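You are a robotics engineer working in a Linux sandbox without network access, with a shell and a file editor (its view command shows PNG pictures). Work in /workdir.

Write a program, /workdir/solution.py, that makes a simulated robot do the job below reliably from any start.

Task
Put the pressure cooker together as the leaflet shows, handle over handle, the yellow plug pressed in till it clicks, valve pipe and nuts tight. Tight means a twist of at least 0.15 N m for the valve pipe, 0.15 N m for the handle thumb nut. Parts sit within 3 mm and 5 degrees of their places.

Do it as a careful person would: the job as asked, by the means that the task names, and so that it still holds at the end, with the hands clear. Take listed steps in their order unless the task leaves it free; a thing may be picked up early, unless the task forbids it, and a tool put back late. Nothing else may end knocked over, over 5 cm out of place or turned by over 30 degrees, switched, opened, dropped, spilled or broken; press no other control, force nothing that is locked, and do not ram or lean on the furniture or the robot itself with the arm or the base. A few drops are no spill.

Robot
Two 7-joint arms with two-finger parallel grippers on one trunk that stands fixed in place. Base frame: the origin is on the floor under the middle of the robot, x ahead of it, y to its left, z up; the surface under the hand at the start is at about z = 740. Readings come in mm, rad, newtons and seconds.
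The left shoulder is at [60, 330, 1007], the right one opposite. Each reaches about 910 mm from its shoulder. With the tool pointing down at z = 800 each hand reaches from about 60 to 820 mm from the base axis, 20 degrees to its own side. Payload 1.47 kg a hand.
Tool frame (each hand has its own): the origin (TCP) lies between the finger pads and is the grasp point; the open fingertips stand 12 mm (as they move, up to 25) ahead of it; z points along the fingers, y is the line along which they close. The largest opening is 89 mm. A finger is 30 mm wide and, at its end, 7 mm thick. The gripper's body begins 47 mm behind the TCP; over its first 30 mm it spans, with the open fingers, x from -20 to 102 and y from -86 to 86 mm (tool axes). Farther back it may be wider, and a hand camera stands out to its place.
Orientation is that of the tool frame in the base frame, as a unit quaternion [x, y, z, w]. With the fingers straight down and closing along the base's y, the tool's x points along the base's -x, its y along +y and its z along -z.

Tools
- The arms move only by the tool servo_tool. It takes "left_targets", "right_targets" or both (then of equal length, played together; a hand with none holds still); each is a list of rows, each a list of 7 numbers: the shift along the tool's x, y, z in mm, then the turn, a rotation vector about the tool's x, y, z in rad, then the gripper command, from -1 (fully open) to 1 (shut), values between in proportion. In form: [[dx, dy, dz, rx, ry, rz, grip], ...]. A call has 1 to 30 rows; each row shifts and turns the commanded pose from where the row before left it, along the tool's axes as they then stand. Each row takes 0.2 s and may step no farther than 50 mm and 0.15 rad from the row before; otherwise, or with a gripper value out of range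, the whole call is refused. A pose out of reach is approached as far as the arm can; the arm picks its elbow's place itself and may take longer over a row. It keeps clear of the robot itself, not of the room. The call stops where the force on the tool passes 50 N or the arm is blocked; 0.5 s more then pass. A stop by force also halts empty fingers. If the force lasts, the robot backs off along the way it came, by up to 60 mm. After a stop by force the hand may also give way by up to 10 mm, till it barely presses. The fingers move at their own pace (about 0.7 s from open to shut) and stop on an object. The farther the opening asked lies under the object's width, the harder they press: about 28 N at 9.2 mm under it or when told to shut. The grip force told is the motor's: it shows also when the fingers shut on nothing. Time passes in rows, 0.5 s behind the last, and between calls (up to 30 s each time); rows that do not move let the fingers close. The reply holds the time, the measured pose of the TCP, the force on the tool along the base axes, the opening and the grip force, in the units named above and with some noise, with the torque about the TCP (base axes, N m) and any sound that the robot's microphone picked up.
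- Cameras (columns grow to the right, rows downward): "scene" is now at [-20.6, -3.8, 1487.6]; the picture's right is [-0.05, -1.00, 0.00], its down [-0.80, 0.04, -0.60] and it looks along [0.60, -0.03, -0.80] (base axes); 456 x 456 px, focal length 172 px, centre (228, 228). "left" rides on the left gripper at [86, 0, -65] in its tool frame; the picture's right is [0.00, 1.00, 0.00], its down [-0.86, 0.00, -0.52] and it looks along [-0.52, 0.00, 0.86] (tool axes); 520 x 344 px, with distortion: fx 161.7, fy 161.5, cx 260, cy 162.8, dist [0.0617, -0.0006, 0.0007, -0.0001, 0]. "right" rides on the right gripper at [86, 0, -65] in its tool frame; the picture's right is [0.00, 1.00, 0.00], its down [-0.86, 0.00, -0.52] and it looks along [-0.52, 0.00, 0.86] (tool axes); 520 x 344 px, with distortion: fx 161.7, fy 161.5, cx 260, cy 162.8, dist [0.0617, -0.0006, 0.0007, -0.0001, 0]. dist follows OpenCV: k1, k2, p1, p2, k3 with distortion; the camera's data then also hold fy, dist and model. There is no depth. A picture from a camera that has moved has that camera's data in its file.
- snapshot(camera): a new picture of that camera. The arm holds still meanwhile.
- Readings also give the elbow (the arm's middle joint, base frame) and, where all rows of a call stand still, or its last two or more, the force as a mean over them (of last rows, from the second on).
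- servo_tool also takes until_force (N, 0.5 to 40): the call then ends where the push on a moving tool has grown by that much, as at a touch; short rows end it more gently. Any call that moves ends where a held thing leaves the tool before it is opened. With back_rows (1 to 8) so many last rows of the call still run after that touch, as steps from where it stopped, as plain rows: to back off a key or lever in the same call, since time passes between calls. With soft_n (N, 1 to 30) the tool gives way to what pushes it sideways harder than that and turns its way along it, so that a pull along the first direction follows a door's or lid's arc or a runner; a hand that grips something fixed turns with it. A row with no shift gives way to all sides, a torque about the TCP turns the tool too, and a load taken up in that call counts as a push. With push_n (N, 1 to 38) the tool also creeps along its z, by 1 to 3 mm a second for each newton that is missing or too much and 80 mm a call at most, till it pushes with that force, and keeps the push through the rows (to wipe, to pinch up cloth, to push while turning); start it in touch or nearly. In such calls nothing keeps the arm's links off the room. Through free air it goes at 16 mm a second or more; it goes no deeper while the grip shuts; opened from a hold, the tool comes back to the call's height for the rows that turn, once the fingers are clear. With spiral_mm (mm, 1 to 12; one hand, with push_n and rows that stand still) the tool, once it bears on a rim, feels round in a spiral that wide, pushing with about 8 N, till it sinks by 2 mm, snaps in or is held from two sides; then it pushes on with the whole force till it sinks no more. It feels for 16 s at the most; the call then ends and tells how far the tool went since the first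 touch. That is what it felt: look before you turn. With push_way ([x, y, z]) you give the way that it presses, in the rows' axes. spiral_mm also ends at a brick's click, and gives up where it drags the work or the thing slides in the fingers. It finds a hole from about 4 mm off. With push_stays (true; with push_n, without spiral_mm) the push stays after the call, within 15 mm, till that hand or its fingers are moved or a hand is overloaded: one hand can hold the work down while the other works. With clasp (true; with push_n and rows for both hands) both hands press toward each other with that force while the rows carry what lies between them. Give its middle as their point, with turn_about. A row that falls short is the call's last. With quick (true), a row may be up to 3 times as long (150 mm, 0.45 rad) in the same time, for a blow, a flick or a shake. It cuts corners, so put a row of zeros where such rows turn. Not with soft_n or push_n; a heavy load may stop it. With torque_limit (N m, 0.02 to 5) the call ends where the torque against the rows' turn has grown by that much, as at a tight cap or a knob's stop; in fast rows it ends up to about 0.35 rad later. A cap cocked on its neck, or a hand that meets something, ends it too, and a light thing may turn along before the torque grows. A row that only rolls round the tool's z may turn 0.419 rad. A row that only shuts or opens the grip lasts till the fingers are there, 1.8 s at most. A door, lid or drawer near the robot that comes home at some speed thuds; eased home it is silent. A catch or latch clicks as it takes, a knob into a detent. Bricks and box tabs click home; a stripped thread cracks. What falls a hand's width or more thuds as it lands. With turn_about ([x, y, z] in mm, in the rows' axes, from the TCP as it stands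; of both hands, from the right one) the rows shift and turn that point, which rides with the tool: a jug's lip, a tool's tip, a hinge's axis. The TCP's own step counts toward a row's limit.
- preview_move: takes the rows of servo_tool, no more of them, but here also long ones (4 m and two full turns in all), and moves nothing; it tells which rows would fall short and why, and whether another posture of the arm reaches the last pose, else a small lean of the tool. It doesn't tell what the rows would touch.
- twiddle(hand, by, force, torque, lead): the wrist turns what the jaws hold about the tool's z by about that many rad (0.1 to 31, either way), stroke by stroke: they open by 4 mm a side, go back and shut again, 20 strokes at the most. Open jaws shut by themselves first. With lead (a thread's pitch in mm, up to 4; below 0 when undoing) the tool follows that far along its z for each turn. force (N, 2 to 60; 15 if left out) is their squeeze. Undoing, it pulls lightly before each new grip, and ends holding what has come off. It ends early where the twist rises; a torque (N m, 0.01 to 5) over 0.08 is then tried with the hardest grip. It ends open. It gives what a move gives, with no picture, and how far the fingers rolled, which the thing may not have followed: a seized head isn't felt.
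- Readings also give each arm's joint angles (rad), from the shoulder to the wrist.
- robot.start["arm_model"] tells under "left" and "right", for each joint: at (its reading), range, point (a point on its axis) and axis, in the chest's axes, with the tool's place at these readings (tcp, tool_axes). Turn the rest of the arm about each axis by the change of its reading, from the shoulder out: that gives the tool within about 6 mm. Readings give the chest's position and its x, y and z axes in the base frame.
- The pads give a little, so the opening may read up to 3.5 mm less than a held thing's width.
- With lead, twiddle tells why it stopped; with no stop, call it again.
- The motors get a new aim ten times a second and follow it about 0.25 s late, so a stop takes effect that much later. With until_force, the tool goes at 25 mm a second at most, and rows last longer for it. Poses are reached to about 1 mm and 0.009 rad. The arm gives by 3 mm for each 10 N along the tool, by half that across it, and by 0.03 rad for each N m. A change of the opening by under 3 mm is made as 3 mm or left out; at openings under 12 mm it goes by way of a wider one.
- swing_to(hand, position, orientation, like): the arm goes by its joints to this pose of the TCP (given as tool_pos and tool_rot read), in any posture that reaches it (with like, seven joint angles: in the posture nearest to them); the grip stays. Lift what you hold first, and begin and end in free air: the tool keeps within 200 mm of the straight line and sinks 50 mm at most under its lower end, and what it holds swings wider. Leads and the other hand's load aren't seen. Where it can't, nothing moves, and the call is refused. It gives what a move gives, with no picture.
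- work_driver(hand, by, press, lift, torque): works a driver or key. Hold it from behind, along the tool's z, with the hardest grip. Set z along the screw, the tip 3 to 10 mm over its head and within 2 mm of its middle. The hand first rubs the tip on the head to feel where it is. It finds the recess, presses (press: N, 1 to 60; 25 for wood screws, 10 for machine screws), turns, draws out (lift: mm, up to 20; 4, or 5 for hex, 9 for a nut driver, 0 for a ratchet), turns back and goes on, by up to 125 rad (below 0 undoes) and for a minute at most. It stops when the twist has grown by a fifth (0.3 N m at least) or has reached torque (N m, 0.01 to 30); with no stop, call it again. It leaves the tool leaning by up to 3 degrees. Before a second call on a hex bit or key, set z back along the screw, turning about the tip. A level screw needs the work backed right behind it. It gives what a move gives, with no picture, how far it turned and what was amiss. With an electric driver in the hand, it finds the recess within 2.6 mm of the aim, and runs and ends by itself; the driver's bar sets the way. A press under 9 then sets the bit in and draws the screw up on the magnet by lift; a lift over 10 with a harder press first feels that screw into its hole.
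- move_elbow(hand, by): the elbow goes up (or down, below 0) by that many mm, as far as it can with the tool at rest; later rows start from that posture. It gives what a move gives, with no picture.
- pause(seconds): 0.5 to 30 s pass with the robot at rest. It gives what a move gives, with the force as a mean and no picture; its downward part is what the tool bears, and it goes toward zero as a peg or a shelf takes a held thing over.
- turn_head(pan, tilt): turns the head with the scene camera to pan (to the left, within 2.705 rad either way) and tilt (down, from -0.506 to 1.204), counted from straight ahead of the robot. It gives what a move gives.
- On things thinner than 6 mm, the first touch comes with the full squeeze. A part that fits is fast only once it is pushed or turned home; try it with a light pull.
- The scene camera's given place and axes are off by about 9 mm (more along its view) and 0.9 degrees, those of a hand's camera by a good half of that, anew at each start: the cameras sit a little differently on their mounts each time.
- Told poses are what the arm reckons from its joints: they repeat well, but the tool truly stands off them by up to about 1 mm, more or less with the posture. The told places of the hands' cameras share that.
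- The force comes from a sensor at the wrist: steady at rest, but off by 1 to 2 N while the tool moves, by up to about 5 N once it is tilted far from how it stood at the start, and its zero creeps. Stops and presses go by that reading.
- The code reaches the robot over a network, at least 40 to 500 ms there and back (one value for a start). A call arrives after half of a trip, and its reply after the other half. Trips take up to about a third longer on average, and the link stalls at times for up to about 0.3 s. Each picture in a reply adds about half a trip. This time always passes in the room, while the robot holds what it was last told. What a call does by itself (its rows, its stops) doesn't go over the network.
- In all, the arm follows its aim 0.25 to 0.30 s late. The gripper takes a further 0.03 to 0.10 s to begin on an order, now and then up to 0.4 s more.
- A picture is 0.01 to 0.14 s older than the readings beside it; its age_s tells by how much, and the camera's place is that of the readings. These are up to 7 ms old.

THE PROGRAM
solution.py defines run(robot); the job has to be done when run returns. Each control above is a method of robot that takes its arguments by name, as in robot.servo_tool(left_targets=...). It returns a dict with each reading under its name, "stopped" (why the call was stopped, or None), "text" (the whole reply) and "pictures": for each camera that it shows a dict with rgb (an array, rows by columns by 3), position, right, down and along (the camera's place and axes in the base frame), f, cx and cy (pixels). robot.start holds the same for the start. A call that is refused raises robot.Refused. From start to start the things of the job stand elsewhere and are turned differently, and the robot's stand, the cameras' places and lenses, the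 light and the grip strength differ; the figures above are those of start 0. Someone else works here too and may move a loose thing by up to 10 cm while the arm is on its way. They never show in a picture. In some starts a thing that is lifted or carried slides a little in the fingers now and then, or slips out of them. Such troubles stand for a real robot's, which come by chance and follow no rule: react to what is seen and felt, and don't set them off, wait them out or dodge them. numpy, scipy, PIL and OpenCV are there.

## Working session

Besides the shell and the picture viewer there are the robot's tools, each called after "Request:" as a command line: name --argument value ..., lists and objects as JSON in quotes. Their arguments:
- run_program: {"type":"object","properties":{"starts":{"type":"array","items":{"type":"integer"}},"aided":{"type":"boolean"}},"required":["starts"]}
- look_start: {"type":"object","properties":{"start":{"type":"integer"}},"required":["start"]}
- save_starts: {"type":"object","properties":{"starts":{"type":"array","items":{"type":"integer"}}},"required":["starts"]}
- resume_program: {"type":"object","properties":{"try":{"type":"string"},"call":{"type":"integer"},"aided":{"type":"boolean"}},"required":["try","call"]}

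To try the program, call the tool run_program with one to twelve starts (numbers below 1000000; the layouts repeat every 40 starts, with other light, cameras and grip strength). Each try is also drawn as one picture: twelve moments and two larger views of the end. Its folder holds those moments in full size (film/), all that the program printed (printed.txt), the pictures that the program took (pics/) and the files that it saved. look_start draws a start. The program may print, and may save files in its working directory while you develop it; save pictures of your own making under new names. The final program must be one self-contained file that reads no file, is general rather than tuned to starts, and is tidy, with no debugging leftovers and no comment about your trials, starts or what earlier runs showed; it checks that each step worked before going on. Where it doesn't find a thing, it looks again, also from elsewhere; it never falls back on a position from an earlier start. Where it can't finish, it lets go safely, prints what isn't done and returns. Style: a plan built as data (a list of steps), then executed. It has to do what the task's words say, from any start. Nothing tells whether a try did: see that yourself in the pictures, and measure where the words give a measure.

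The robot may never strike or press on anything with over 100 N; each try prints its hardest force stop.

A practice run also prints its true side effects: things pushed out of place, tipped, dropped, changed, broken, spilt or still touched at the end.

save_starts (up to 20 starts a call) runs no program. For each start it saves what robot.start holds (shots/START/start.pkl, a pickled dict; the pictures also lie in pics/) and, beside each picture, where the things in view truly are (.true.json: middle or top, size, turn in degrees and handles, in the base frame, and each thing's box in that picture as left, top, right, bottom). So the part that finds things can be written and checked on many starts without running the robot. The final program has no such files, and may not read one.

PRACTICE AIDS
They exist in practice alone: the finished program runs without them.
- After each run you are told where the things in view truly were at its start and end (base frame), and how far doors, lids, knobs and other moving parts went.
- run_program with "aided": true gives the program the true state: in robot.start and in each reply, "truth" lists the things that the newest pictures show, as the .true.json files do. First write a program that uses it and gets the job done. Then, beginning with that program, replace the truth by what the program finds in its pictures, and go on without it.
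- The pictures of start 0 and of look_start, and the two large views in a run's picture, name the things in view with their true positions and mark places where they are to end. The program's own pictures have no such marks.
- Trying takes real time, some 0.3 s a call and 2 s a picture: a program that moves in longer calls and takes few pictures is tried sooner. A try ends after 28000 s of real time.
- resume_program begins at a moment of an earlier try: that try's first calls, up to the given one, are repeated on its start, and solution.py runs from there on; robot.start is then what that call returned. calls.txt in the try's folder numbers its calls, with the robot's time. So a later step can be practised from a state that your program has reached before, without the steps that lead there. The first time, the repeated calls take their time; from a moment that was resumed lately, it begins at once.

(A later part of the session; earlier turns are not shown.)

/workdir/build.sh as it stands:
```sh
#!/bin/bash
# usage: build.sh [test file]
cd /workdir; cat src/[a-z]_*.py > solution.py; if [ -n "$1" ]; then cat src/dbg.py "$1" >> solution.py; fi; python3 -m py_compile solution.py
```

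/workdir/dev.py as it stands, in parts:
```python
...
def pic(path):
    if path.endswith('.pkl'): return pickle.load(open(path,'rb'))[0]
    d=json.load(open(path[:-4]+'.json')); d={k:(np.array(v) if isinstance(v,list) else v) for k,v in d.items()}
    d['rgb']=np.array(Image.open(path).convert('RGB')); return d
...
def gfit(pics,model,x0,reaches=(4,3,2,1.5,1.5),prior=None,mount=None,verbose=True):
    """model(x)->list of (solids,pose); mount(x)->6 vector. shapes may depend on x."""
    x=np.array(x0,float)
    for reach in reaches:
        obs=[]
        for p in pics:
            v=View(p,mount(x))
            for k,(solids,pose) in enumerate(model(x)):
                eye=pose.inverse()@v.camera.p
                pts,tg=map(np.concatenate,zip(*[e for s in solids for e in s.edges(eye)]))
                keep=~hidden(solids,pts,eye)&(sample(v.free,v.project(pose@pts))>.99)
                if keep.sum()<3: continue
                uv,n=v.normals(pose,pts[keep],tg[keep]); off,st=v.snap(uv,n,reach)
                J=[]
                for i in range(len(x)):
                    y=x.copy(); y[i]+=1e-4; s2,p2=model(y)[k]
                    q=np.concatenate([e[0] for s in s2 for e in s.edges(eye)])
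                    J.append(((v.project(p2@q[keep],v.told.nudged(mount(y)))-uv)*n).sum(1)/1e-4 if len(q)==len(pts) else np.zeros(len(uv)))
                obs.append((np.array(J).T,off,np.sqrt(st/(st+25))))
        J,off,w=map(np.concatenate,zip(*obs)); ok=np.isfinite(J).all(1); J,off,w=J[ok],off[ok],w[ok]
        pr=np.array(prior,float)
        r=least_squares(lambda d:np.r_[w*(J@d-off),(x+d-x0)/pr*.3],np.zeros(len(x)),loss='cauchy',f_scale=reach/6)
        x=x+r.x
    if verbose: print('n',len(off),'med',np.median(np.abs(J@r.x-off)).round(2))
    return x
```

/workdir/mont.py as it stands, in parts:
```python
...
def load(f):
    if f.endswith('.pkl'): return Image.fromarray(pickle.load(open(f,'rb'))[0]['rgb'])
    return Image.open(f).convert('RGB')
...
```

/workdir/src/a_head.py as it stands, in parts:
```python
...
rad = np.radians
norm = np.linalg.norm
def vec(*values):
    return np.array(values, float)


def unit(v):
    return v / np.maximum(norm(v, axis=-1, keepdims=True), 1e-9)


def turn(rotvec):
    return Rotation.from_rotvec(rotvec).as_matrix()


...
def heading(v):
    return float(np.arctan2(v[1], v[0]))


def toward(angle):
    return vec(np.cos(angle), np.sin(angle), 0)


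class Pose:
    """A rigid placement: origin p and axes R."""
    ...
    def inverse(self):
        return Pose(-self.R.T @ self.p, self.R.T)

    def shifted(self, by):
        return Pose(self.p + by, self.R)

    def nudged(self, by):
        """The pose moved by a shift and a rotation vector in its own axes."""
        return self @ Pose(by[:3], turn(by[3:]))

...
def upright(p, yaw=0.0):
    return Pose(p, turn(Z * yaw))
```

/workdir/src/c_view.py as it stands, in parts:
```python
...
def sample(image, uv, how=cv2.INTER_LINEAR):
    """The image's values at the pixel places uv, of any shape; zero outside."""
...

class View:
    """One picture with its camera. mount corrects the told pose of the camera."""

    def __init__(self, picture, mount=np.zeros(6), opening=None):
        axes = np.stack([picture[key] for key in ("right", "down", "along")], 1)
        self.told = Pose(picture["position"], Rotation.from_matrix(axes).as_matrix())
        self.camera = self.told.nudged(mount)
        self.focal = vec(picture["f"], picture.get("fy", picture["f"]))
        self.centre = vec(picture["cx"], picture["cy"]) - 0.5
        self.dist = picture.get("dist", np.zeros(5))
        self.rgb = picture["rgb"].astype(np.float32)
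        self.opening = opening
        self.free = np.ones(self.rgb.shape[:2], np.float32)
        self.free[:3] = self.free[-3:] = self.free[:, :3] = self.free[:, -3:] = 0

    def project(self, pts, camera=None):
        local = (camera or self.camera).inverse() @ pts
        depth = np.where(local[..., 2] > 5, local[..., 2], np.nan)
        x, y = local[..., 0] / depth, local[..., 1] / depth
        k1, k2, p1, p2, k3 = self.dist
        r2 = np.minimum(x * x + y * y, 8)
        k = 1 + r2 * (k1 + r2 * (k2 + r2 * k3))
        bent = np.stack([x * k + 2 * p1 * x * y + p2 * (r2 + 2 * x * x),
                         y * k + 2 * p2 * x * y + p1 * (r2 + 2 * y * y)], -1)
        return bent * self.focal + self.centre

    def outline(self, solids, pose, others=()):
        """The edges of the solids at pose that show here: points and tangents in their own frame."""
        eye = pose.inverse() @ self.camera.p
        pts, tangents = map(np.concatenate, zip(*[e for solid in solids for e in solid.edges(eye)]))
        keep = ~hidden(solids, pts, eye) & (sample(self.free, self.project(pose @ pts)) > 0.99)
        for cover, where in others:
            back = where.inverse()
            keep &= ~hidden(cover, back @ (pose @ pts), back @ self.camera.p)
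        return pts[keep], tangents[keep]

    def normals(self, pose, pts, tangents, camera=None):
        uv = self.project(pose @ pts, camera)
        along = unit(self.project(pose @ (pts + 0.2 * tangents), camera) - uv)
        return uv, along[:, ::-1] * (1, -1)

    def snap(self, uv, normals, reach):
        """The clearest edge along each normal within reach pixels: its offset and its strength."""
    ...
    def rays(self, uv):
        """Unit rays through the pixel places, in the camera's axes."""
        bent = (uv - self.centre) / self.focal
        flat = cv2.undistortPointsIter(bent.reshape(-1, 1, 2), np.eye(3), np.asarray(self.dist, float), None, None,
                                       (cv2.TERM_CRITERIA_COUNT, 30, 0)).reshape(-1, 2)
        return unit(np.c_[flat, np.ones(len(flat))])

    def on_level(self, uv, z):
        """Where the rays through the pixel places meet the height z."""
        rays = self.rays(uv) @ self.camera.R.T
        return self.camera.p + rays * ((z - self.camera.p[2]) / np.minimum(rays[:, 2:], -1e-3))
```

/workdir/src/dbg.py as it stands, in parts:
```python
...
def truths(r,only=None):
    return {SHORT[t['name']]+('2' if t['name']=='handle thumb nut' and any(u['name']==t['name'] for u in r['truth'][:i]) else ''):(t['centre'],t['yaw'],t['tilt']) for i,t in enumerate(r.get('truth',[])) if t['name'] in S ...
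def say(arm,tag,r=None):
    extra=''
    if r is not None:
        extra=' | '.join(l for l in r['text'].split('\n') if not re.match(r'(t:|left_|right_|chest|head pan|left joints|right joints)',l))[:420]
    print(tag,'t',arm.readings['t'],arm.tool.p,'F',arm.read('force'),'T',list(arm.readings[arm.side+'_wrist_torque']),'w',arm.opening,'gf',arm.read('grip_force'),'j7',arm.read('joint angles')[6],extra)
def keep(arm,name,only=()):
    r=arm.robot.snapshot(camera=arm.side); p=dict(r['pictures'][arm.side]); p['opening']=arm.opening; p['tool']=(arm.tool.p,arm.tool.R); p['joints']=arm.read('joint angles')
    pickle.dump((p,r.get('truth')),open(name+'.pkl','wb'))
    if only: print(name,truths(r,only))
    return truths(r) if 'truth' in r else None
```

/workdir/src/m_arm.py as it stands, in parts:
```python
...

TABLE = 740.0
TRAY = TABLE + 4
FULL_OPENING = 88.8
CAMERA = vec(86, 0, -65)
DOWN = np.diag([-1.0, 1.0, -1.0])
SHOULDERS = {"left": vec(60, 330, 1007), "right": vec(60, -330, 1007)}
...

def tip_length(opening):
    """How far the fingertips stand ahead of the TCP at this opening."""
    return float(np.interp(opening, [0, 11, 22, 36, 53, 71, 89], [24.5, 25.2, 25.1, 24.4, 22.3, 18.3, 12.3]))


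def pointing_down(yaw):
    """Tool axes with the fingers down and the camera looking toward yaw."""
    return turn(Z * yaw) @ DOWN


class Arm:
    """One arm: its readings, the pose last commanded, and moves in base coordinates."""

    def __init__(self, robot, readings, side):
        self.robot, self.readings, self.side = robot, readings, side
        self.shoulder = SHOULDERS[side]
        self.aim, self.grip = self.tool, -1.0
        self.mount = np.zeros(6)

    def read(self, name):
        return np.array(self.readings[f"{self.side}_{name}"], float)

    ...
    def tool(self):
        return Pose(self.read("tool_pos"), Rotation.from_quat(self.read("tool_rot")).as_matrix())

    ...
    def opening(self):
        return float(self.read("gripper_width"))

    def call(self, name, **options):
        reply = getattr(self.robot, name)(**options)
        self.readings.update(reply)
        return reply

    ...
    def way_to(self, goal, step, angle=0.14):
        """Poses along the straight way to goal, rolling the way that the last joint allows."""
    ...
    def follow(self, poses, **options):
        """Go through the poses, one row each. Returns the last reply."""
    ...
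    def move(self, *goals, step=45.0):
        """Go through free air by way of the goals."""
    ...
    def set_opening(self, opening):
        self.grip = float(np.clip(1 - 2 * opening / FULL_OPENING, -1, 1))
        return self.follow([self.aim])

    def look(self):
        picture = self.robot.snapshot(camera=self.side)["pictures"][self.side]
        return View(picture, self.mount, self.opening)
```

```bash
cd /workdir; cat > tmp/t10.py <<'E'
exec(open('/workdir/dev.py').read())
np.set_printoptions(precision=3)
M=pickle.load(open('tmp/M.pkl','rb'))
NOM={}
for h,H in (('r','right'),('l','left')):
    L=[Pose(*p['tool']).inverse()@View(p).told for s in (3,9,22) for p in [pic(f'runs/010_start{s}/{h}{i}.pkl') for i in range(9)]]
    for s in range(40):
        d=pickle.load(open(f'shots/{s}/start.pkl','rb')); L.append(Pose(d[H+'_tool_pos'],Rotation.from_quat(d[H+'_tool_rot']).as_matrix()).inverse()@View(d['pictures'][H]).told)
    P=np.array([l.p for l in L]); R=Rotation.from_matrix([l.R for l in L]).mean()
    NOM[h]=Pose(P.mean(0),R.as_matrix()); print(h,P[:27].mean(0),P[27:].mean(0),P.std(0),R.as_rotvec().round(4).tolist(),R.as_matrix().round(4).tolist())
pickle.dump({h:(n.p,n.R) for h,n in NOM.items()},open('tmp/NOM.pkl','wb'))
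SEG=np.array([[(-14.5,0,-19),(-14.5,0,9)],[(-12,0,11),(12,0,11)],[(15.5,2.6,11.3),(15.5,5.6,11.3)],[(15.5,7,1),(15.5,7,9.5)],[(15.5,7.6,-24),(15.5,7.6,-5)],[(-15,2.4,-26),(-15,4.2,-26)]],float)
eye=vec(86,-44.4,-65); N=np.array([unit(np.cross(s.mean(0)-eye,s[1]-s[0])) for s in SEG])
mid=vec(0,3.5,-5); N*=np.sign(((SEG.mean(1)-mid)*N).sum(1))[:,None]
CNT=[20,16,4,6,12,2]
def model(q,w):
    S=SEG+q.reshape(-1,2,1)*N[:,None]; pts=[];tg=[];out=[]
    for s,c,n in zip(S,CNT,N):
        f=np.linspace(0,1,c)[:,None]; pts.append(s[0]+f*(s[1]-s[0])+Y*w); tg.append(np.tile(unit(s[1]-s[0]),(c,1))); out.append(np.tile(n,(c,1)))
    return [np.r_[a,a*(1,-1,1)] for a in map(np.concatenate,(pts,tg,out))]
q=np.zeros(12); keys=list(M); dm=np.zeros((len(keys),7)); sig=np.array([.35,.35,.35,.002,.002,.002,.2])
V={k:[View(p,M[k],p['opening']) for p in [pic(f'runs/010_start{k[1]}/{k[0]}{i}.pkl') for i in range(9)]] for k in keys}
for reach in (4,3,2,1.5,1.2):
    obs=[]
    for j,k in enumerate(keys):
        G=[]
        for v in V[k]:
            T=v.told@NOM[k[0]].inverse(); pts,tg,out=model(q,44.4); cam=v.camera.nudged(dm[j,:6])
            uv,n=v.normals(T,pts,tg,cam); n*=np.sign(((v.project(T@(pts+out),cam)-uv)*n).sum(1))[:,None]
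            off,st=v.snap(uv,n,reach); G.append(np.where(st>20,off,np.nan))
        off=np.nanmedian(G,0); obs.append((v,T,uv+n*off[:,None],n))
    def res(x):
        q=x[:12]; d=x[12:].reshape(-1,7); pts=model(q,44.4)[0]
        return np.nan_to_num(np.concatenate([((v.project(T@pts,v.camera.nudged(d[j,:6]))-g)*n).sum(1)+d[j,6] for j,(v,T,g,n) in enumerate(obs)]+[(d/sig).ravel()*.25,q*.02]))
    r=least_squares(res,np.r_[q,dm.ravel()],loss='soft_l1',f_scale=.3,x_scale='jac'); q=r.x[:12]; dm=r.x[12:].reshape(-1,7)
print(np.median(np.abs(r.fun[:720]))); print(np.c_[dm[:,:3],np.degrees(dm[:,3:6]),dm[:,6]])
print((SEG+q.reshape(-1,2,1)*N[:,None]).round(2).tolist())
# finger-only
for j,(v,T,g,n) in enumerate(obs):
    pts=model(q,44.4)[0]
    d=least_squares(lambda d:np.nan_to_num(((v.project(T@pts,v.camera.nudged(d[:6]))-g)*n).sum(1)+d[6]),np.zeros(7),loss='cauchy',f_scale=.3,x_scale='jac').x
    e=[]
    for P in (vec(86,0,45),vec(60,0,120),vec(0,0,25)):
        uv=v.project((T@P)[None],v.camera); c=v.camera.nudged(d[:6]); ray=T.R.T@c.R@v.rays(uv)[0]; o=T.inverse()@c.p; e.append((o+ray*(P[2]-o[2])/ray[2]-P)[:2])
    print(keys[j],d[:3].round(2),np.degrees(d[3:6]).round(2),d[6].round(2),'err',*[x.round(2) for x in e])
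E
python3 tmp/t10.py 2>&1 | grep -v -i warn
```

```text
  off=np.nanmedian(G,0); obs.append((v,T,uv+n*off[:,None],n))
r [ 86.882  -0.829 -65.655] [ 87.009  -0.868 -65.667] [0.269 0.286 0.242] [-0.426, -0.4259, 1.5285] [[0.0001, -0.8558, -0.5172], [1.0, 0.0, 0.0001], [-0.0001, -0.5172, 0.8558]]
l [ 86.054   0.77  -65.478] [ 86.088   0.693 -65.455] [0.2   0.199 0.237] [-0.4261, -0.4258, 1.5285] [[0.0, -0.8559, -0.5172], [1.0, -0.0001, 0.0002], [-0.0002, -0.5172, 0.8559]]
0.10055350232182467
[[-0.231 -0.043  0.02  -0.025  0.056  0.018 -0.036]
 [ 3.058 -0.504 -0.646 -0.037 -1.274  0.285  0.035]
 [-0.015  0.09   0.276  0.095  0.021  0.022 -0.129]
 [ 0.625  0.5   -0.221  0.217 -0.197 -0.104  0.188]
 [ 0.175 -0.611  0.484 -0.27  -0.106  0.003  0.037]
 [ 0.525  0.194  0.037 -0.052 -0.214  0.076  0.111]]
[[[-14.42, 0.18, -19.0], [-14.41, 0.21, 9.0]], [[-12.0, 0.18, 10.9], [12.0, 0.12, 10.93]], [[14.98, 2.6, 10.82], [14.98, 5.6, 10.82]], [[15.65, 7.2, 1.0], [15.58, 7.11, 9.5]], [[15.88, 8.11, -24.0], [15.72, 7.9, -5.0]], [[-15.18, 2.4, -26.47], [-14.91, 4.2, -25.77]]]
('r', 3) [-0.34 -0.16  0.1 ] [-0.09  0.1  -0.01] -0.02 err [-0.08 -0.19] [-0.18 -0.06] [-0.02 -0.13]
('l', 3) [ 2.37 -2.65  0.14] [-1.31 -0.98  0.26] -0.08 err [-0.37  0.9 ] [-1.94 -0.28] [-0.33  0.2 ]
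('r', 9) [-0.04  0.29  0.16] [0.21 0.04 0.02] -0.14 err [0.07 0.03] [0.36 0.09] [0.31 0.02]
('l', 9) [ 1.28  1.94 -0.97] [ 1.03 -0.46 -0.01] 0.16 err [0.78 0.49] [ 2.02 -0.14] [0.37 0.26]
('r', 22) [ 0.51 -1.36  0.88] [-0.72 -0.25  0.06] 0.08 err [-0.71  0.17] [-1.47 -0.15] [-0.04 -0.03]
('l', 22) [0.98 0.05 0.11] [-0.16 -0.4   0.17] 0.11 err [-0.39  0.52] [-0.59  0.02] [-0.49  0.08]
```

```bash
cd /workdir; cat > src/b_solids.py <<'E'

# ---------------------------------------------------------------- solids

SKIN = 0.1


def slab(start, way, low, high):
    """The stretch of start + t * way, for t from 0 to 1, that lies between low and high."""
    way = np.where(np.abs(way) < 1e-9, 1e-9, way)
    a, b = (low + SKIN - start) / way, (high - SKIN - start) / way
    return np.maximum(np.minimum(a, b), 0), np.minimum(np.maximum(a, b), 1)


def segment(a, b):
    """Points along a straight edge, and their tangents."""
    count = int(np.clip(norm(b - a) / 1.6, 1, 24))
    share = (np.arange(count)[:, None] + 0.5) / count
    return a + share * (b - a), np.tile(unit(b - a), (count, 1))


def circle(centre, radius):
    """Points round a level circle, and their tangents."""
    a = np.linspace(0, 2 * np.pi, int(np.clip(4 * radius, 20, 120)), endpoint=False)
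    out = np.stack([np.cos(a), np.sin(a), 0 * a], 1)
    return centre + radius * out, np.cross(Z, out)


class Tube(namedtuple("Tube", "inner outer low high x", defaults=(0.0,))):
    """An upright tube or rod, with its axis at (x, 0)."""

    def hides(self, pts, eye):
        way = eye - pts
        t0, t1 = slab(pts[..., 2], way[..., 2], self.low, self.high)
        start, way = pts[..., :2] - (self.x, 0), way[..., :2]
        nearest = np.clip(-(start * way).sum(-1) / ((way * way).sum(-1) + 1e-9), t0, t1)
        r0, r1, least = (norm(start + way * t[..., None], axis=-1) for t in (t0, t1, nearest))
        return (t0 < t1) & (least < self.outer - SKIN) & (np.maximum(r0, r1) > self.inner + SKIN)

    def edges(self, eye):
        """Its circles, and its sides as seen from eye."""
        axis = X * self.x
        found = [circle(axis + Z * z, r) for r in (self.inner, self.outer) if r for z in (self.low, self.high)]
        gap = norm((eye - axis)[:2])
        if gap > 1.2 * self.outer:
            for side in (-1, 1):
                foot = axis + self.outer * toward(heading(eye - axis) + side * np.arccos(self.outer / gap))
                found.append(segment(foot + Z * self.low, foot + Z * self.high))
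        return found


class Box(namedtuple("Box", "x0 x1 y0 y1 low high")):
    def hides(self, pts, eye):
        t0, t1 = slab(pts, eye - pts, np.array(self[::2]), np.array(self[1::2]))
        return t0.max(-1) < t1.min(-1)

    def edges(self, eye):
        xs, ys, zs = self[:2], self[2:4], self[4:]
        return ([segment(vec(xs[0], y, z), vec(xs[1], y, z)) for y in ys for z in zs]
                + [segment(vec(x, ys[0], z), vec(x, ys[1], z)) for x in xs for z in zs]
                + [segment(vec(x, y, zs[0]), vec(x, y, zs[1])) for x in xs for y in ys])


def hidden(solids, pose, pts, eye):
    """Which of the points the solids at pose hide from eye."""
    back = pose.inverse()
    pts, eye = back @ pts, back @ eye
    return np.any([solid.hides(pts, eye) for solid in solids], 0)


# ---------------------------------------------------------------- the robot's hand

FULL_OPENING = 88.8
CAMERA_AXES = turn([-0.4260, -0.4259, 1.5285])
CAMERAS = {"left": Pose((86.1, 0.7, -65.5), CAMERA_AXES), "right": Pose((87.0, -0.85, -65.7), CAMERA_AXES)}


def tip_length(opening):
    """How far the fingertips stand ahead of the TCP at this opening."""
    return float(np.interp(opening, [0, 11, 22, 36, 53, 71, 89], [24.5, 25.0, 24.9, 24.2, 22.1, 18.1, 12.0]))


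def hand_solids(opening):
    """Boxes round the fingers and the gripper's body, in the tool frame."""
    half, tip = opening / 2, tip_length(opening)
    boxes = [Box(-30, 30, -90, 90, -90, -45)]
    for side in (-1, 1):
        boxes += [Box(-16.5, 17, *sorted((side * (half + 0.5), side * (half + 10))), -50, tip + 0.5),
                  Box(-20, 22, *sorted((side * (half + 2), side * (half + 45))), -50, tip - 33)]
    return boxes


# ---------------------------------------------------------------- the parts
# Each has its origin under its middle. Pot, lid and handle have theirs on the
# cooker's axis, with x along the handles.

TABLE = 740.0
TRAY = TABLE + 4
FLANGE, LIP = 118.0, 124.0
BOSS_TOP, STEM_TOP = 35.6, 47.0
SOCKET_X, SOCKET_TOP = -50.0, 29.3
BRACKET_TOP, STUD_TOP, STUDS_X = 17.0, 42.0, (94.0, 136.0)
TAB_TOP = 12.0

POT = [Tube(80, 83.3, 0, LIP), Tube(83.3, 94.3, FLANGE - 3, FLANGE),
       Box(83, 150, -12, 12, 98, 111), Box(150, 234, -13.7, 13.7, 98, 129.5)]
GASKET = [Tube(85.7, 93.4, 0, 8)]
LID = [Tube(0, 99.2, 0, 13.5), Tube(0, 96.5, 13.5, 16.5), Tube(0, 14, 22, BOSS_TOP), Tube(0, 3.9, BOSS_TOP, STEM_TOP - 1),
       Tube(5.6, 8.6, 20, SOCKET_TOP, SOCKET_X), Box(80.3, 145.9, -13, 13, 14.5, BRACKET_TOP),
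       *(Tube(0, 2.8, BRACKET_TOP, STUD_TOP - 0.5, x) for x in STUDS_X)]
PLUG = [Tube(0, 4.7, 0, 8), Tube(0, 7.9, 8, 19.3)]
WASHER = [Tube(4.3, 10.9, 0, 3)]
PIPE = [Tube(0, 10.9, 0, 13.7), Tube(0, 3.3, 13.7, 29.3)]
WEIGHT = [Tube(0, 13.8, 0, 16), Tube(0, 13.9, 16, 24)]
HANDLE = [Box(82.3, 150, -13.8, 13.8, 0, TAB_TOP), Box(150, 234, -13, 13, 0, 17),
          *(Tube(3.55, 3.6, TAB_TOP - 0.01, TAB_TOP, x) for x in STUDS_X)]
NUT = [Tube(0, 6.8, 0, 5), Tube(3, 10.8, 5, 16)]

E
python3 - <<'E'
import re
s=open('/workdir/src/c_view.py').read()
a=s.index('class View:'); b=s.index('    def project(')
s=s[:a]+'''class View:
    """One picture with its camera. mount corrects the told pose of the camera."""

    def __init__(self, picture, mount=np.zeros(6), side=None, opening=FULL_OPENING):
        axes = np.stack([picture[key] for key in ("right", "down", "along")], 1)
        self.told = Pose(picture["position"], Rotation.from_matrix(axes).as_matrix())
        self.camera = self.told.nudged(mount)
        self.focal = vec(picture["f"], picture.get("fy", picture["f"]))
        self.centre = vec(picture["cx"], picture["cy"]) - 0.5
        self.dist = picture.get("dist", np.zeros(5))
        self.rgb = picture["rgb"].astype(np.float32)
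        self.tool = self.told @ CAMERAS[side].inverse() if side else None
        self.covers = [(hand_solids(opening), self.tool)] if side else []

    def shows(self, pts, covers=()):
        """Which points lie in the picture, with neither the hand nor one of the covers before them."""
        uv = np.nan_to_num(self.project(pts), nan=-1)
        seen = ((uv > 3) & (uv < np.array(self.rgb.shape[1::-1]) - 4)).all(-1)
        for solids, pose in (*self.covers, *covers):
            seen &= ~hidden(solids, pose, pts, self.camera.p)
        return seen

'''+s[b:]
a=s.index('    def outline('); b=s.index('    def normals(')
s=s[:a]+'''    def outline(self, solids, pose, covers=()):
        """The edges of the solids at pose that show here: points and tangents in their own frame."""
        eye = pose.inverse() @ self.camera.p
        pts, tangents = map(np.concatenate, zip(*[edge for solid in solids for edge in solid.edges(eye)]))
        seen = self.shows(pose @ pts, [(solids, pose), *covers])
        return pts[seen], tangents[seen]

'''+s[b:]
s+='''    def clarity(self, uv, normals):
        """From 0 to 1: how clearly an edge with this normal runs through each pixel place."""
        if not hasattr(self, "tensor"):
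            smooth = cv2.GaussianBlur(self.rgb, (0, 0), 0.7)
            gx, gy = (cv2.Sobel(smooth, -1, *axis, scale=1 / 8) for axis in ((1, 0), (0, 1)))
            self.tensor = np.stack([(gx * gx).sum(2), (gx * gy).sum(2), (gy * gy).sum(2)], -1)
        xx, xy, yy = np.moveaxis(sample(self.tensor, uv), -1, 0)
        nx, ny = normals[..., 0], normals[..., 1]
        across = np.maximum(xx * nx * nx + 2 * xy * nx * ny + yy * ny * ny, 0)
        slope = np.maximum(np.sqrt(across) - 1.2 * np.sqrt(np.maximum(xx + yy - across, 0)), 0)
        return slope / (slope + 12)


def search(view, solids, poses, span, step, covers=()):
    """Of the poses, each shifted level by up to span, the one whose edges show best; and how well."""
    ticks = np.arange(-span, span + step / 2, step)
    shifts = np.stack([*np.meshgrid(ticks, ticks), np.zeros((len(ticks),) * 2)], -1).reshape(-1, 3)
    best = (0.0, poses[0])
    for pose in poses:
        pts, tangents = view.outline(solids, pose, covers)
        if len(pts) >= 10:
            normals = view.normals(pose, pts, tangents)[1]
            scores = view.clarity(view.project((pose @ pts) + shifts[:, None]), normals).mean(1)
            if scores.max() > best[0]:
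                best = (float(scores.max()), pose.shifted(shifts[scores.argmax()]))
    return best[::-1]


LEVEL = vec(5, 5, 0, 0, 0, 0)
LEVEL_TURNED = vec(5, 5, 0, 0, 0, 0.2)
LOOSE = vec(5, 5, 3, 0.05, 0.05, 0.2)


def fit(views, solids, pose, freedom, reaches=(2.5, 1.8, 1.3), covers=(), axes=np.eye(3), pivot=np.zeros(3)):
    """Move the solids onto their edges in the views.

    freedom is how far they may shift along and turn about the axes, round pivot.
    Returns the pose and the share of the edge points that found an edge.
    """
    free, start, amounts, share = freedom > 0, pose, np.zeros(np.count_nonzero(freedom)), 0.0
    frame = Pose(start @ pivot, axes)

    def placed(values):
        change = np.zeros(6)
        change[free] = values * freedom[free]
        return frame.nudged(change) @ frame.inverse() @ start

    for reach in reaches:
        matches = []
        for view in views:
            pts, tangents = view.outline(solids, pose, covers)
            if len(pts):
                uv, normals = view.normals(pose, pts, tangents)
                offsets, strength = view.snap(uv, normals, reach)
                matches.append((view, pts, uv + normals * offsets[:, None], normals, strength))
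        if sum(len(match[1]) for match in matches) < 10:
            return pose, 0.0
        strength = np.concatenate([match[4] for match in matches])

        def gaps(values):
            at = placed(values)
            return np.nan_to_num(np.concatenate([((view.project(at @ pts) - goal) * normals).sum(1)
                                                 for view, pts, goal, normals, _ in matches]))

        amounts = least_squares(lambda values: np.r_[gaps(values) * strength / (strength + 15), 0.3 * values],
                                amounts, loss="cauchy", f_scale=reach / 5, diff_step=1e-4, max_nfev=15).x
        pose = placed(amounts)
        share = float(np.mean((np.abs(gaps(amounts)) < 0.8) & (strength > 6)))
    return pose, share

'''
open('/workdir/src/c_view.py','w').write(s)
s=open('/workdir/src/m_arm.py').read()
s=s.replace('''TABLE = 740.0
TRAY = TABLE + 4
FULL_OPENING = 88.8
CAMERA = vec(86, 0, -65)
''','')
a=s.index('def tip_length'); b=s.index('def pointing_down')
s=s[:a]+s[b:]
s=s.replace("View(picture, self.mount, self.opening)","View(picture, self.mount, self.side, self.opening)")
open('/workdir/src/m_arm.py','w').write(s)
E
cat > src/d_ring.py <<'E'

# ---------------------------------------------------------------- the gasket as a gauge

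def redness(rgb):
    r, g, b = np.moveaxis(rgb, -1, 0)
    return (r - g - np.maximum(g - b, 0)) / (r + 12)


def ring_rim(view, guess):
    """Rays, in the camera's axes, through the outer rim of the red ring that lies near guess."""
    red = (redness(cv2.GaussianBlur(view.rgb, (0, 0), 0.7)) > 0.2).astype(np.uint8)
    contours = [c[::2, 0] for c in cv2.findContours(red, cv2.RETR_LIST, cv2.CHAIN_APPROX_NONE)[0] if len(c) > 40]
    if not contours:
        return np.zeros((0, 3))
    uv = np.concatenate(contours).astype(float)
    soft = cv2.GaussianBlur(red.astype(np.float32), (0, 0), 1.2)
    normals = -unit(np.stack([sample(cv2.Sobel(soft, -1, *axis), uv) for axis in ((1, 0), (0, 1))], 1))
    offsets, strength = view.snap(uv + 0.7 * normals, normals, 1.5)
    uv += (offsets[:, None] + 0.7) * normals
    here, beyond = (view.on_level(uv + k * normals, guess[2] + 6) for k in (0, 1))
    radial = (here - guess) * (1, 1, 0)
    good = ((np.abs(norm(radial, axis=1) - 93) < 22) & ((unit(beyond - here) * unit(radial)).sum(1) > 0.3)
            & (strength > 8) & view.shows(here) & view.shows(here + 6 * unit(radial)))
    return view.rays(uv[good])


def rim_gaps(camera, rays, ring):
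    """By how many pixels each ray misses the outer rim of the gasket at pose ring."""
    corner, local = 2.0, ring.inverse() @ camera
    ways = rays @ local.R.T
    sink = np.minimum(ways[:, 2:], -0.02)
    low, high = (norm((local.p + ways * (z - local.p[2]) / sink)[:, :2], axis=1) for z in (corner, 8 - corner))
    gap = (np.minimum(low, high) - (93.55 - corner)) / np.hypot(1, (high - low) / (8 - 2 * corner)) - corner
    return gap * 160 * sink[:, 0] / (4 - local.p[2])


def solve_mount(views, guess):
    """The camera's true seat on the hand, from views of the gasket lying near guess.

    Returns the correction, the gasket's place, and the worst view's misfit in pixels.
    """
    rims = [ring_rim(view, guess) for view in views]
    if min(map(len, rims)) < 30:
        return np.zeros(6), guess, np.inf
    scale = vec(5, 5, 5, 0.01, 0.01, 0.01, 50, 50, 0.2)

    def gaps(x):
        ring = Pose(vec(x[6], x[7], 0) + guess)
        return [rim_gaps(view.told.nudged(x[:6]), rim, ring) + x[8] for view, rim in zip(views, rims)]

    x = np.zeros(9)
    for width in (3, 0.3):
        x = least_squares(lambda x: np.concatenate([*gaps(x), 0.3 * x / scale]), x,
                          loss="cauchy", f_scale=width, x_scale=scale).x
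    return x[:6], guess + vec(x[6], x[7], 0), max(float(np.median(np.abs(gap))) for gap in gaps(x))


def fit_ring(view, guess, tilting=False):
    """The gasket's pose near the pose guess, and its misfit in pixels."""
    rim = ring_rim(view, guess.p)
    if len(rim) < 30:
        return guess, np.inf
    freedom = vec(20, 20, 10, 0.2, 0.2, 0) if tilting else vec(20, 20, 0, 0, 0, 0)
    x = np.zeros(6)
    for width in (3, 0.3):
        x = least_squares(lambda x: np.r_[rim_gaps(view.camera, rim, guess.nudged(x * freedom)), 0.2 * x], x,
                          loss="cauchy", f_scale=width).x
    pose = guess.nudged(x * freedom)
    return pose, float(np.median(np.abs(rim_gaps(view.camera, rim, pose))))

E
python3 - <<'E'
s=open('/workdir/dev.py').read()
s=s.replace("keep=~hidden(solids,pts,eye)&(sample(v.free,v.project(pose@pts))>.99)","keep=v.shows(pose@pts,[(solids,pose)])")
s+='''
def view(path,mount=np.zeros(6),side=None):
    p=pic(path); return View(p,p.get('mount',mount),p.get('side',side),p.get('opening',88.8))
'''
open('/workdir/dev.py','w').write(s)
E
cat > tmp/t11.py <<'E'
exec(open('/workdir/dev.py').read())
import time
M=pickle.load(open('tmp/M.pkl','rb'))
def errs(v,m):
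    e=[]; T=v.tool
    for P in (vec(86,0,45),vec(60,0,120),vec(0,0,25)):
        uv=v.project((T@P)[None],v.camera); c=v.told.nudged(m); ray=T.R.T@c.R@v.rays(uv)[0]; o=T.inverse()@c.p; e.append((o+ray*(P[2]-o[2])/ray[2]-P)[:2].round(2))
    return e
for s in (3,9,22):
    T=pickle.load(open(f'runs/010_start{s}/T.pkl','rb')); c=vec(*T['gasket'][0])-Z*4
    V=[view(f'runs/010_start{s}/r{i}.pkl',side='right') for i in range(9)]
    ref=view(f'runs/010_start{s}/r0.pkl',M['r',s],'right')
    for idx in (range(9),(0,2,4,6,7,8),(1,3,5,6,7),(2,4,6,7,8)):
        t=time.time(); m,p,e=solve_mount([V[i] for i in idx],c)
        print(s,len(idx),m[:3]-M['r',s][:3],np.degrees(m[3:]-M['r',s][3:]),p-c,round(e,2),*errs(ref,m),round(time.time()-t,1))
E
python3 tmp/t11.py
```

```text
3 9 [-0.11  0.1  -0.36] [-0.01  0.03 -0.01] [-0.1  -0.54  0.  ] 0.24 [ 0.08 -0.07] [ 0.02 -0.03] [-0.27 -0.04] 0.1
3 6 [-0.18  0.25 -0.27] [ 0.02  0.03 -0.01] [-0.06 -0.56  0.  ] 0.25 [-0.05 -0.14] [-0.07 -0.11] [-0.37 -0.12] 0.1
3 5 [-0.1  -0.11 -0.09] [-0.03  0.04 -0.04] [-0.14 -0.51  0.  ] 0.12 [ 0.09 -0.06] [ 0.05 -0.01] [0.04 0.01] 0.1
3 5 [-0.47  0.33 -0.32] [ 0.04  0.15 -0.09] [-0.13 -0.4   0.  ] 0.2 [-0.04 -0.31] [-0.04 -0.14] [-0.42 -0.12] 0.1
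9 9 [-0.22 -0.06 -0.36] [-0.1   0.06  0.01] [-0.11  0.34  0.  ] 0.19 [ 0.05 -0.12] [-0.12 -0.04] [-0.33 -0.11] 0.1
9 6 [-0.26  0.28 -0.35] [ 0.01  0.06 -0.01] [0.   0.38 0.  ] 0.2 [-0.05 -0.18] [-0.1 -0.1] [-0.48 -0.13] 0.1
9 5 [-0.23 -0.24 -0.31] [-0.16  0.07  0.01] [-0.18  0.31  0.  ] 0.19 [ 0.05 -0.11] [-0.19 -0.02] [-0.29 -0.1 ] 0.1
9 5 [-0.27  0.27 -0.6 ] [-0.02  0.08 -0.04] [0.09 0.43 0.  ] 0.18 [ 0.02 -0.19] [-0.1  -0.08] [-0.66 -0.09] 0.1
22 9 [-0.09 -0.22 -0.08] [-0.09  0.03 -0.02] [-0.04 -0.05  0.  ] 0.23 [ 0.05 -0.07] [-0.07 -0.03] [ 0.   -0.02] 0.1
22 6 [-0.12  0.12 -0.36] [-0.    0.02  0.02] [ 0.12 -0.09  0.  ] 0.13 [ 0.09 -0.07] [ 0.04 -0.04] [-0.25 -0.09] 0.1
22 5 [-0.38  0.04 -0.07] [-0.06  0.11  0.02] [-0.16 -0.03  0.  ] 0.19 [-0.1  -0.19] [-0.2  -0.04] [-0.24 -0.16] 0.1
22 5 [-0.04  0.27 -0.43] [ 0.05 -0.02  0.06] [ 0.08 -0.16  0.  ] 0.12 [ 0.1  -0.01] [ 0.08 -0.03] [-0.33 -0.11] 0.1
```

```bash
cd /workdir; python3 - <<'E'
s=open('/workdir/src/m_arm.py').read()
s=s.replace('''    def look(self):''','''    def settle(self, goal, within=0.4):
        """Go to goal, and correct a few times for what the arm stays off it sideways."""
        self.move(goal)
        for _ in range(4):
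            off = (goal.p - self.tool.p) * (1, 1, 0)
            if norm(off) < within:
                break
            self.follow([self.aim.shifted(0.8 * off)])

    def touch(self, way, force, step=1.5):
        """Go along way till the push has grown by force. Tells whether it has."""
        reply = self.follow(self.way_to(self.aim.shifted(way), step), until_force=force)
        return bool(reply["stopped"])

    def look(self):''')
s=s.replace('''class Arm:''','''def camera_over(p, height, yaw, back=0.0):
    """The tool pose that puts the camera this high over p, and back from it by so much."""
    axes = pointing_down(yaw)
    return Pose(p + Z * height - back * toward(yaw) - axes @ CAMERAS["right"].p, axes)


class Arm:''')
open('/workdir/src/m_arm.py','w').write(s)
s=open('/workdir/src/dbg.py').read()
a=s.index('def keep(')
s=s[:a]+'''def keep(arm,name,only=()):
    r=arm.robot.snapshot(camera=arm.side); p=dict(r['pictures'][arm.side]); p.update(opening=arm.opening,tool=(arm.tool.p,arm.tool.R),mount=arm.mount,side=arm.side)
    pickle.dump((p,r.get('truth')),open(name+'.pkl','wb'))
    if only: print(name,truths(r,only))
    return View(p,arm.mount,arm.side,arm.opening)
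def pp(P): return f"{P.p.round(2).tolist()} yaw {np.degrees(P.yaw):.1f} tilt {np.degrees(P.tilt):.1f}"
def calib(A,c,h):
    V=[]
    A.move(Pose(vec(c[0]-40,c[1],max(c[2]+h+60,A.aim.p[2])),pointing_down(rad(180))))
    for i,(yaw,d) in enumerate(((110,(-40,0,0)),(250,(-40,0,0)),(180,(-120,70,10)),(180,(-120,-70,10)),(180,(-100,0,90)))):
        A.move(Pose(c+Z*h+d,pointing_down(rad(yaw)))); V.append(keep(A,f'cal{A.side}{i}'))
    A.mount,p,e=solve_mount(V,c); print('mount',A.mount.round(4).tolist(),p,e); return p
'''
open('/workdir/src/dbg.py','w').write(s)
E
cat > tmp/x1.py <<'E'
def run(robot):
    rd=dict(robot.start); L=Arm(robot,rd,'left'); R=Arm(robot,rd,'right')
    L.move(Pose((400,420,1020),pointing_down(rad(180))))
    ring=calib(R,vec(665,-335,752),85)
    pot=upright((744,-20,740),rad(-160))
    G=pot@Pose((185,0,128),pointing_down(rad(180)))
    R.set_opening(70); R.move(G.shifted(Z*100)); R.move(G,step=25); say(R,'grip',R.set_opening(0))
    rel=pot.inverse()@G
    poses=[upright(pot.p+s*(vec(550,-20,740)-pot.p),pot.yaw+s*rad(-20))@rel for s in np.linspace(0,1,16)[1:]]
    say(R,'drag',R.follow(poses)); R.set_opening(70); R.move(R.aim.shifted(Z*100)); R.set_opening(89)
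    pot=upright((550,-20,740),rad(180))
    R.move(camera_over(pot.p+Z*LIP,140,rad(200),30)); v=keep(R,'pot',['pot'])
    pot,sc=search(v,POT,[pot],15,1.5); pot,q=fit([v],POT,pot,LEVEL_TURNED); print('pot',pp(pot),sc,q)
    # gasket
    a=rad(180); rel=Pose(89.6*toward(a)+Z*(25+0.3),pointing_down(a+np.pi/2))
    G=Pose(ring)@rel
    R.set_opening(32); R.move(R.aim.shifted(Z*30),G.shifted(Z*220),G.shifted(Z*30)); R.settle(G)
    say(R,'grip',R.set_opening(0)); R.move(G.shifted(Z*40),step=10); say(R,'lift',R.call('pause',seconds=.5))
    v=keep(R,'ringheld',['gasket']); P,e=fit_ring(v,R.tool@rel.inverse(),True); print(pp(P),e,pp(R.tool@rel.inverse()))
    G=Pose(pot.p+Z*(LIP+25))@rel
    R.move(Pose((R.aim.p[0],R.aim.p[1],G.p[2]+20),G.R),G.shifted(Z*20),step=30)
    v=keep(R,'ringover',['gasket']); P,e=fit_ring(v,R.tool@rel.inverse(),True); print(pp(P),e,pp(R.tool@rel.inverse()))
    R.settle(G.shifted(Z*-15)); print(R.touch(-Z*20,3)); say(R,'down'); keep(R,'ringdown',['gasket'])
    say(R,'open',R.set_opening(20)); R.move(R.aim.shifted(Z*40),step=20); R.set_opening(89)
    R.move(camera_over(pot.p+Z*LIP,140,rad(200),30)); v=keep(R,'ringon',['pot','gasket'])
    P,e=fit_ring(v,Pose(pot.p+Z*FLANGE),True); print(pp(P),e)
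    R.move(Pose((450,-400,1020),pointing_down(rad(180))))
    calib(L,P.p*(1,1,0)+Z*(TABLE+FLANGE),85)
E
./build.sh tmp/x1.py
```

```text
(no output)
```

Request:
run_program --starts '[3]' --aided true

```text
start 3: the program ran to its end; ended at 106 s after 59 calls; force stops 0; side effects: none; picture: runs/011_start3/film.png
truly, at the start (base frame, mm): small pressure cooker pot middle [678.0, -44.0, 805.0], turned -160.0 degrees; lid gasket middle [665.0, -335.0, 756.0], turned -90.0 degrees; small pressure cooker lid middle [658.0, 340.0, 767.0], turned 166.0 degrees; valve washer middle [690.0, -300.0, 753.0], turned -90.0 degrees; valve weight middle [625.0, -335.0, 757.0], turned -90.0 degrees; lid handle middle [511.0, 377.0, 753.0], turned -104.0 degrees; safety plug middle [515.0, -335.0, 754.0], turned -90.0 degrees; valve pipe middle [685.0, -370.0, 759.0], turned -90.0 degrees; handle thumb nut middle [484.0, -273.0, 752.0], turned -23.0 degrees; handle thumb nut middle [525.0, -405.0, 752.0], turned -32.0 degrees; beige tray middle [615.0, -335.0, 746.0], turned -90.0 degrees
truly, at the end (base frame, mm): small pressure cooker pot middle [479.0, -20.0, 805.0], turned 180.0 degrees; lid gasket middle [549.0, -21.0, 861.0], turned -90.0 degrees; small pressure cooker lid middle [658.0, 340.0, 767.0], turned 166.0 degrees; valve weight middle [625.0, -335.0, 757.0], turned -90.0 degrees; lid handle middle [511.0, 377.0, 753.0], turned -104.0 degrees; safety plug middle [515.0, -335.0, 754.0], turned -90.0 degrees; handle thumb nut middle [484.0, -273.0, 752.0], turned -23.0 degrees; handle thumb nut middle [525.0, -405.0, 752.0], turned -32.0 degrees; beige tray middle [615.0, -335.0, 746.0], turned -90.0 degrees; yellow t-shirt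 middle [711.0, -601.0, 762.0], its own corners (two of the hem, then the upper outer ends) [[661.0, -624.0, 743.0], [716.0, -595.0, 742.0], [744.0, -662.0, 741.0], [668.0, -486.0, 741.0]], the middle of its top edge [757.0, -565.0, 742.0], 22% lying open
mount [2.45, -0.5236, 0.6546, 0.0057, -0.0046, -0.0043] [ 664.8 -335.7  752. ] 0.09702979358428176
grip t 35.8 [570.2 -83.3 867. ] F [-0.1 -0.1 -0.1] T [-0.17, -0.02, -0.1] w 27.9 gf 27.5 j7 -3.061 
drag t 39.6 [364.8 -20.1 867. ] F [ 1.1 -0.9 -0.2] T [0.05, 0.09, -0.12] w 27.9 gf 27.6 j7 -2.344 
pot {'pot': ([479.0, -20.0, 805.0], 180.0, 0)}
pot [550.06, -20.72, 740.0] yaw 179.7 tilt 0.0 0.3588975241451002 0.6419753086419753
grip t 60.8 [ 575.4 -335.7  777. ] F [ 0.   0.2 -0.2] T [-0.02, 0.02, 0.0] w 8.8 gf 27.9 j7 -1.702 
lift t 63.9 [ 575.4 -335.6  816.7] F [ 0.   0.2 -0.5] T [-0.03, 0.03, 0.0] w 8.8 gf 27.9 j7 -1.676 
ringheld {'gasket': ([664.0, -336.0, 795.0], -90.0, 1)}
[664.58, -335.92, 789.68] yaw -0.0 tilt 0.7 0.05183493775016867 [664.86, -335.6, 790.89] yaw 0.0 tilt 0.3
ringover {'gasket': ([550.0, -21.0, 912.0], -90.0, 0)}
[550.04, -21.28, 907.18] yaw 0.0 tilt 0.5 0.07062756908102627 [550.23, -20.7, 908.55] yaw 0.0 tilt 0.2
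True
down t 76.8 [460.3 -21.2 887.9] F [0.3 0.2 0.3] T [-0.02, 0.06, 0.0] w 8.8 gf 27.6 j7 -0.922 
ringdown {'gasket': ([549.0, -21.0, 866.0], -90.0, 0)}
open t 78.5 [460.2 -21.2 887.8] F [0.1 0.1 0. ] T [-0.02, 0.01, 0.0] w 20.0 gf 0.0 j7 -0.922 
ringon {'pot': ([479.0, -20.0, 805.0], 180.0, 0), 'gasket': ([549.0, -21.0, 861.0], -90.0, 0)}
[549.78, -21.22, 856.78] yaw -0.0 tilt 0.8 0.07942653592782097
mount [-10.5775, 0.0488, -0.3232, 0.0031, 0.0107, -0.0059] [549.2 -20.5 858. ] 0.13602525967750023
```

```bash
cd /workdir; sed -i 's/FLANGE, LIP = 118.0, 124.0/FLANGE, LIP = 117.0, 123.0/' src/b_solids.py
cat >> src/dbg.py <<'E'
def arms(robot):
    rd=dict(robot.start)
    if 'left_tool_pos' not in rd: rd.update(robot.pause(seconds=.5))
    L=Arm(robot,rd,'left'); R=Arm(robot,rd,'right')
    for A in (L,R): A.grip=1.0 if A.read('grip_force')>5 else float(np.clip(1-2*A.opening/88.8,-1,1))
    return L,R
def find(A,name,solids,guess,top,h,yaw,free=LEVEL,span=6,back=15):
    A.move(camera_over(guess.p+Z*top,h,yaw,back)); v=keep(A,name)
    P,sc=search(v,solids,[guess],span,.75); P,q=fit([v],solids,P,free); print(name,pp(P),round(sc,2),round(q,2)); return P
E
cat > tmp/x1.py <<'E'
def run(robot):
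    L,R=arms(robot)
    R.mount=vec(2.45, -0.5236, 0.6546, 0.0057, -0.0046, -0.0043)
    L.mount=solve_mount([View(pickle.load(open(f'/workdir/runs/011_start3/calleft{i}.pkl','rb'))[0],side='left') for i in range(5)],vec(549,-20,857))[0]; print(L.mount.round(4).tolist())
    L.move(camera_over(vec(550,-20,863),140,rad(200),30)); v=keep(L,'potl')
    pot,q=fit([v],POT+[Tube(85.7,93.4,FLANGE,FLANGE+8)],upright((549.5,-20.5,740),rad(180)),LEVEL_TURNED); print('pot',pp(pot),q)
    lid=upright(vec(658,340,744)-23.5*toward(rad(166)),rad(166))
    L.move(Pose((560,330,1000),pointing_down(rad(180))))
    lid=find(L,'lid',LID,lid,20,150,rad(166),LEVEL_TURNED)
    rel=Pose(Z*(23.5+24.6),pointing_down(rad(90)))
    G=lid@rel
    L.set_opening(50); L.move(G.shifted(Z*40)); L.settle(G); say(L,'grip',L.set_opening(0))
    L.move(G.shifted(Z*40),step=8); say(L,'lift',L.call('pause',seconds=.5)); keep(L,'lidheld',['lid'])
    G=pot@Pose(Z*(FLANGE+8+6))@rel
    L.move(Pose((L.aim.p[0],L.aim.p[1],G.p[2]+20),L.aim.R),G.shifted(Z*20),step=25); keep(L,'lidover',['lid'])
    L.settle(G); print(L.touch(-Z*30,6)); say(L,'down'); keep(L,'liddown',['lid','gasket','pot'])
    say(L,'open',L.set_opening(50)); L.move(L.aim.shifted(Z*60),step=20); keep(L,'lidon',['lid','gasket','pot'])
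    L.move(Pose((400,420,1020),pointing_down(rad(180))))
E
./build.sh tmp/x1.py
```

```text
(no output)
```

Request:
resume_program --try "runs/011_start3" --call 59 --aided true

```text
start 3: the program ran to its end; ended at 146 s after 25 calls; force stops 0; side effects: none; picture: runs/012_start3/film.png
truly, at the start (base frame, mm): small pressure cooker pot middle [678.0, -44.0, 805.0], turned -160.0 degrees; lid gasket middle [665.0, -335.0, 756.0], turned -90.0 degrees; small pressure cooker lid middle [658.0, 340.0, 767.0], turned 166.0 degrees; valve washer middle [690.0, -300.0, 753.0], turned -90.0 degrees; valve weight middle [625.0, -335.0, 757.0], turned -90.0 degrees; lid handle middle [511.0, 377.0, 753.0], turned -104.0 degrees; safety plug middle [515.0, -335.0, 754.0], turned -90.0 degrees; valve pipe middle [685.0, -370.0, 759.0], turned -90.0 degrees; handle thumb nut middle [484.0, -273.0, 752.0], turned -23.0 degrees; handle thumb nut middle [525.0, -405.0, 752.0], turned -32.0 degrees; beige tray middle [615.0, -335.0, 746.0], turned -90.0 degrees
truly, at the end (base frame, mm): small pressure cooker pot middle [479.0, -20.0, 805.0], turned 180.0 degrees; small pressure cooker lid middle [526.0, -21.0, 877.0], turned 179.0 degrees; valve weight middle [625.0, -335.0, 757.0], turned -90.0 degrees; lid handle middle [511.0, 377.0, 753.0], turned -104.0 degrees; safety plug middle [515.0, -335.0, 754.0], turned -90.0 degrees; valve pipe middle [685.0, -370.0, 759.0], turned -90.0 degrees; handle thumb nut middle [484.0, -273.0, 752.0], turned -23.0 degrees; handle thumb nut middle [525.0, -405.0, 752.0], turned -32.0 degrees; beige tray middle [615.0, -335.0, 746.0], turned -90.0 degrees; brown tray middle [632.0, 347.0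, 746.0], turned -104.0 degrees; yellow t-shirt middle [711.0, -601.0, 762.0], its own corners (two of the hem, then the upper outer ends) [[661.0, -624.0, 743.0], [716.0, -595.0, 742.0], [744.0, -662.0, 741.0], [668.0, -486.0, 741.0]], the middle of its top edge [757.0, -565.0, 742.0], 22% lying open
[-10.5776, -0.4714, 0.5326, 0.0031, 0.0107, -0.0059]
pot [549.31, -20.54, 740.0] yaw 179.8 tilt 0.0 0.7482419127988749
lid [680.03, 335.52, 744.0] yaw 166.0 tilt 0.0 0.57 0.8
grip t 125.0 [680.1 335.1 792.4] F [-0.1  0.3  0.1] T [-0.04, -0.16, 0.02] w 27.9 gf 27.8 j7 1.258 
lift t 128.1 [679.8 335.7 831.8] F [ 0.1  0.1 -3. ] T [-0.02, 0.01, -0.01] w 27.9 gf 28.2 j7 1.262 
lidheld {'lid': ([657.0, 341.0, 807.0], 166.0, 0)}
lidover {'lid': ([525.0, -20.0, 907.0], 179.0, 0)}
True
down t 137.9 [549.3 -20.3 908.1] F [-0.8  0.2 -1.5] T [0.03, -0.12, 0.03] w 27.9 gf 27.6 j7 2.183 
liddown {'pot': ([479.0, -20.0, 805.0], 180.0, 0), 'gasket': ([549.0, -21.0, 861.0], -90.0, 0), 'lid': ([526.0, -20.0, 877.0], 179.0, 0)}
open t 139.7 [548.8 -20.6 908.1] F [-0.1  0.   0.1] T [-0.01, -0.01, -0.01] w 50.4 gf 0.0 j7 2.189 
lidon {'pot': ([479.0, -20.0, 805.0], 180.0, 0), 'gasket': ([549.0, -21.0, 861.0], -90.0, 0), 'lid': ([526.0, -21.0, 877.0], 179.0, 0)}
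```

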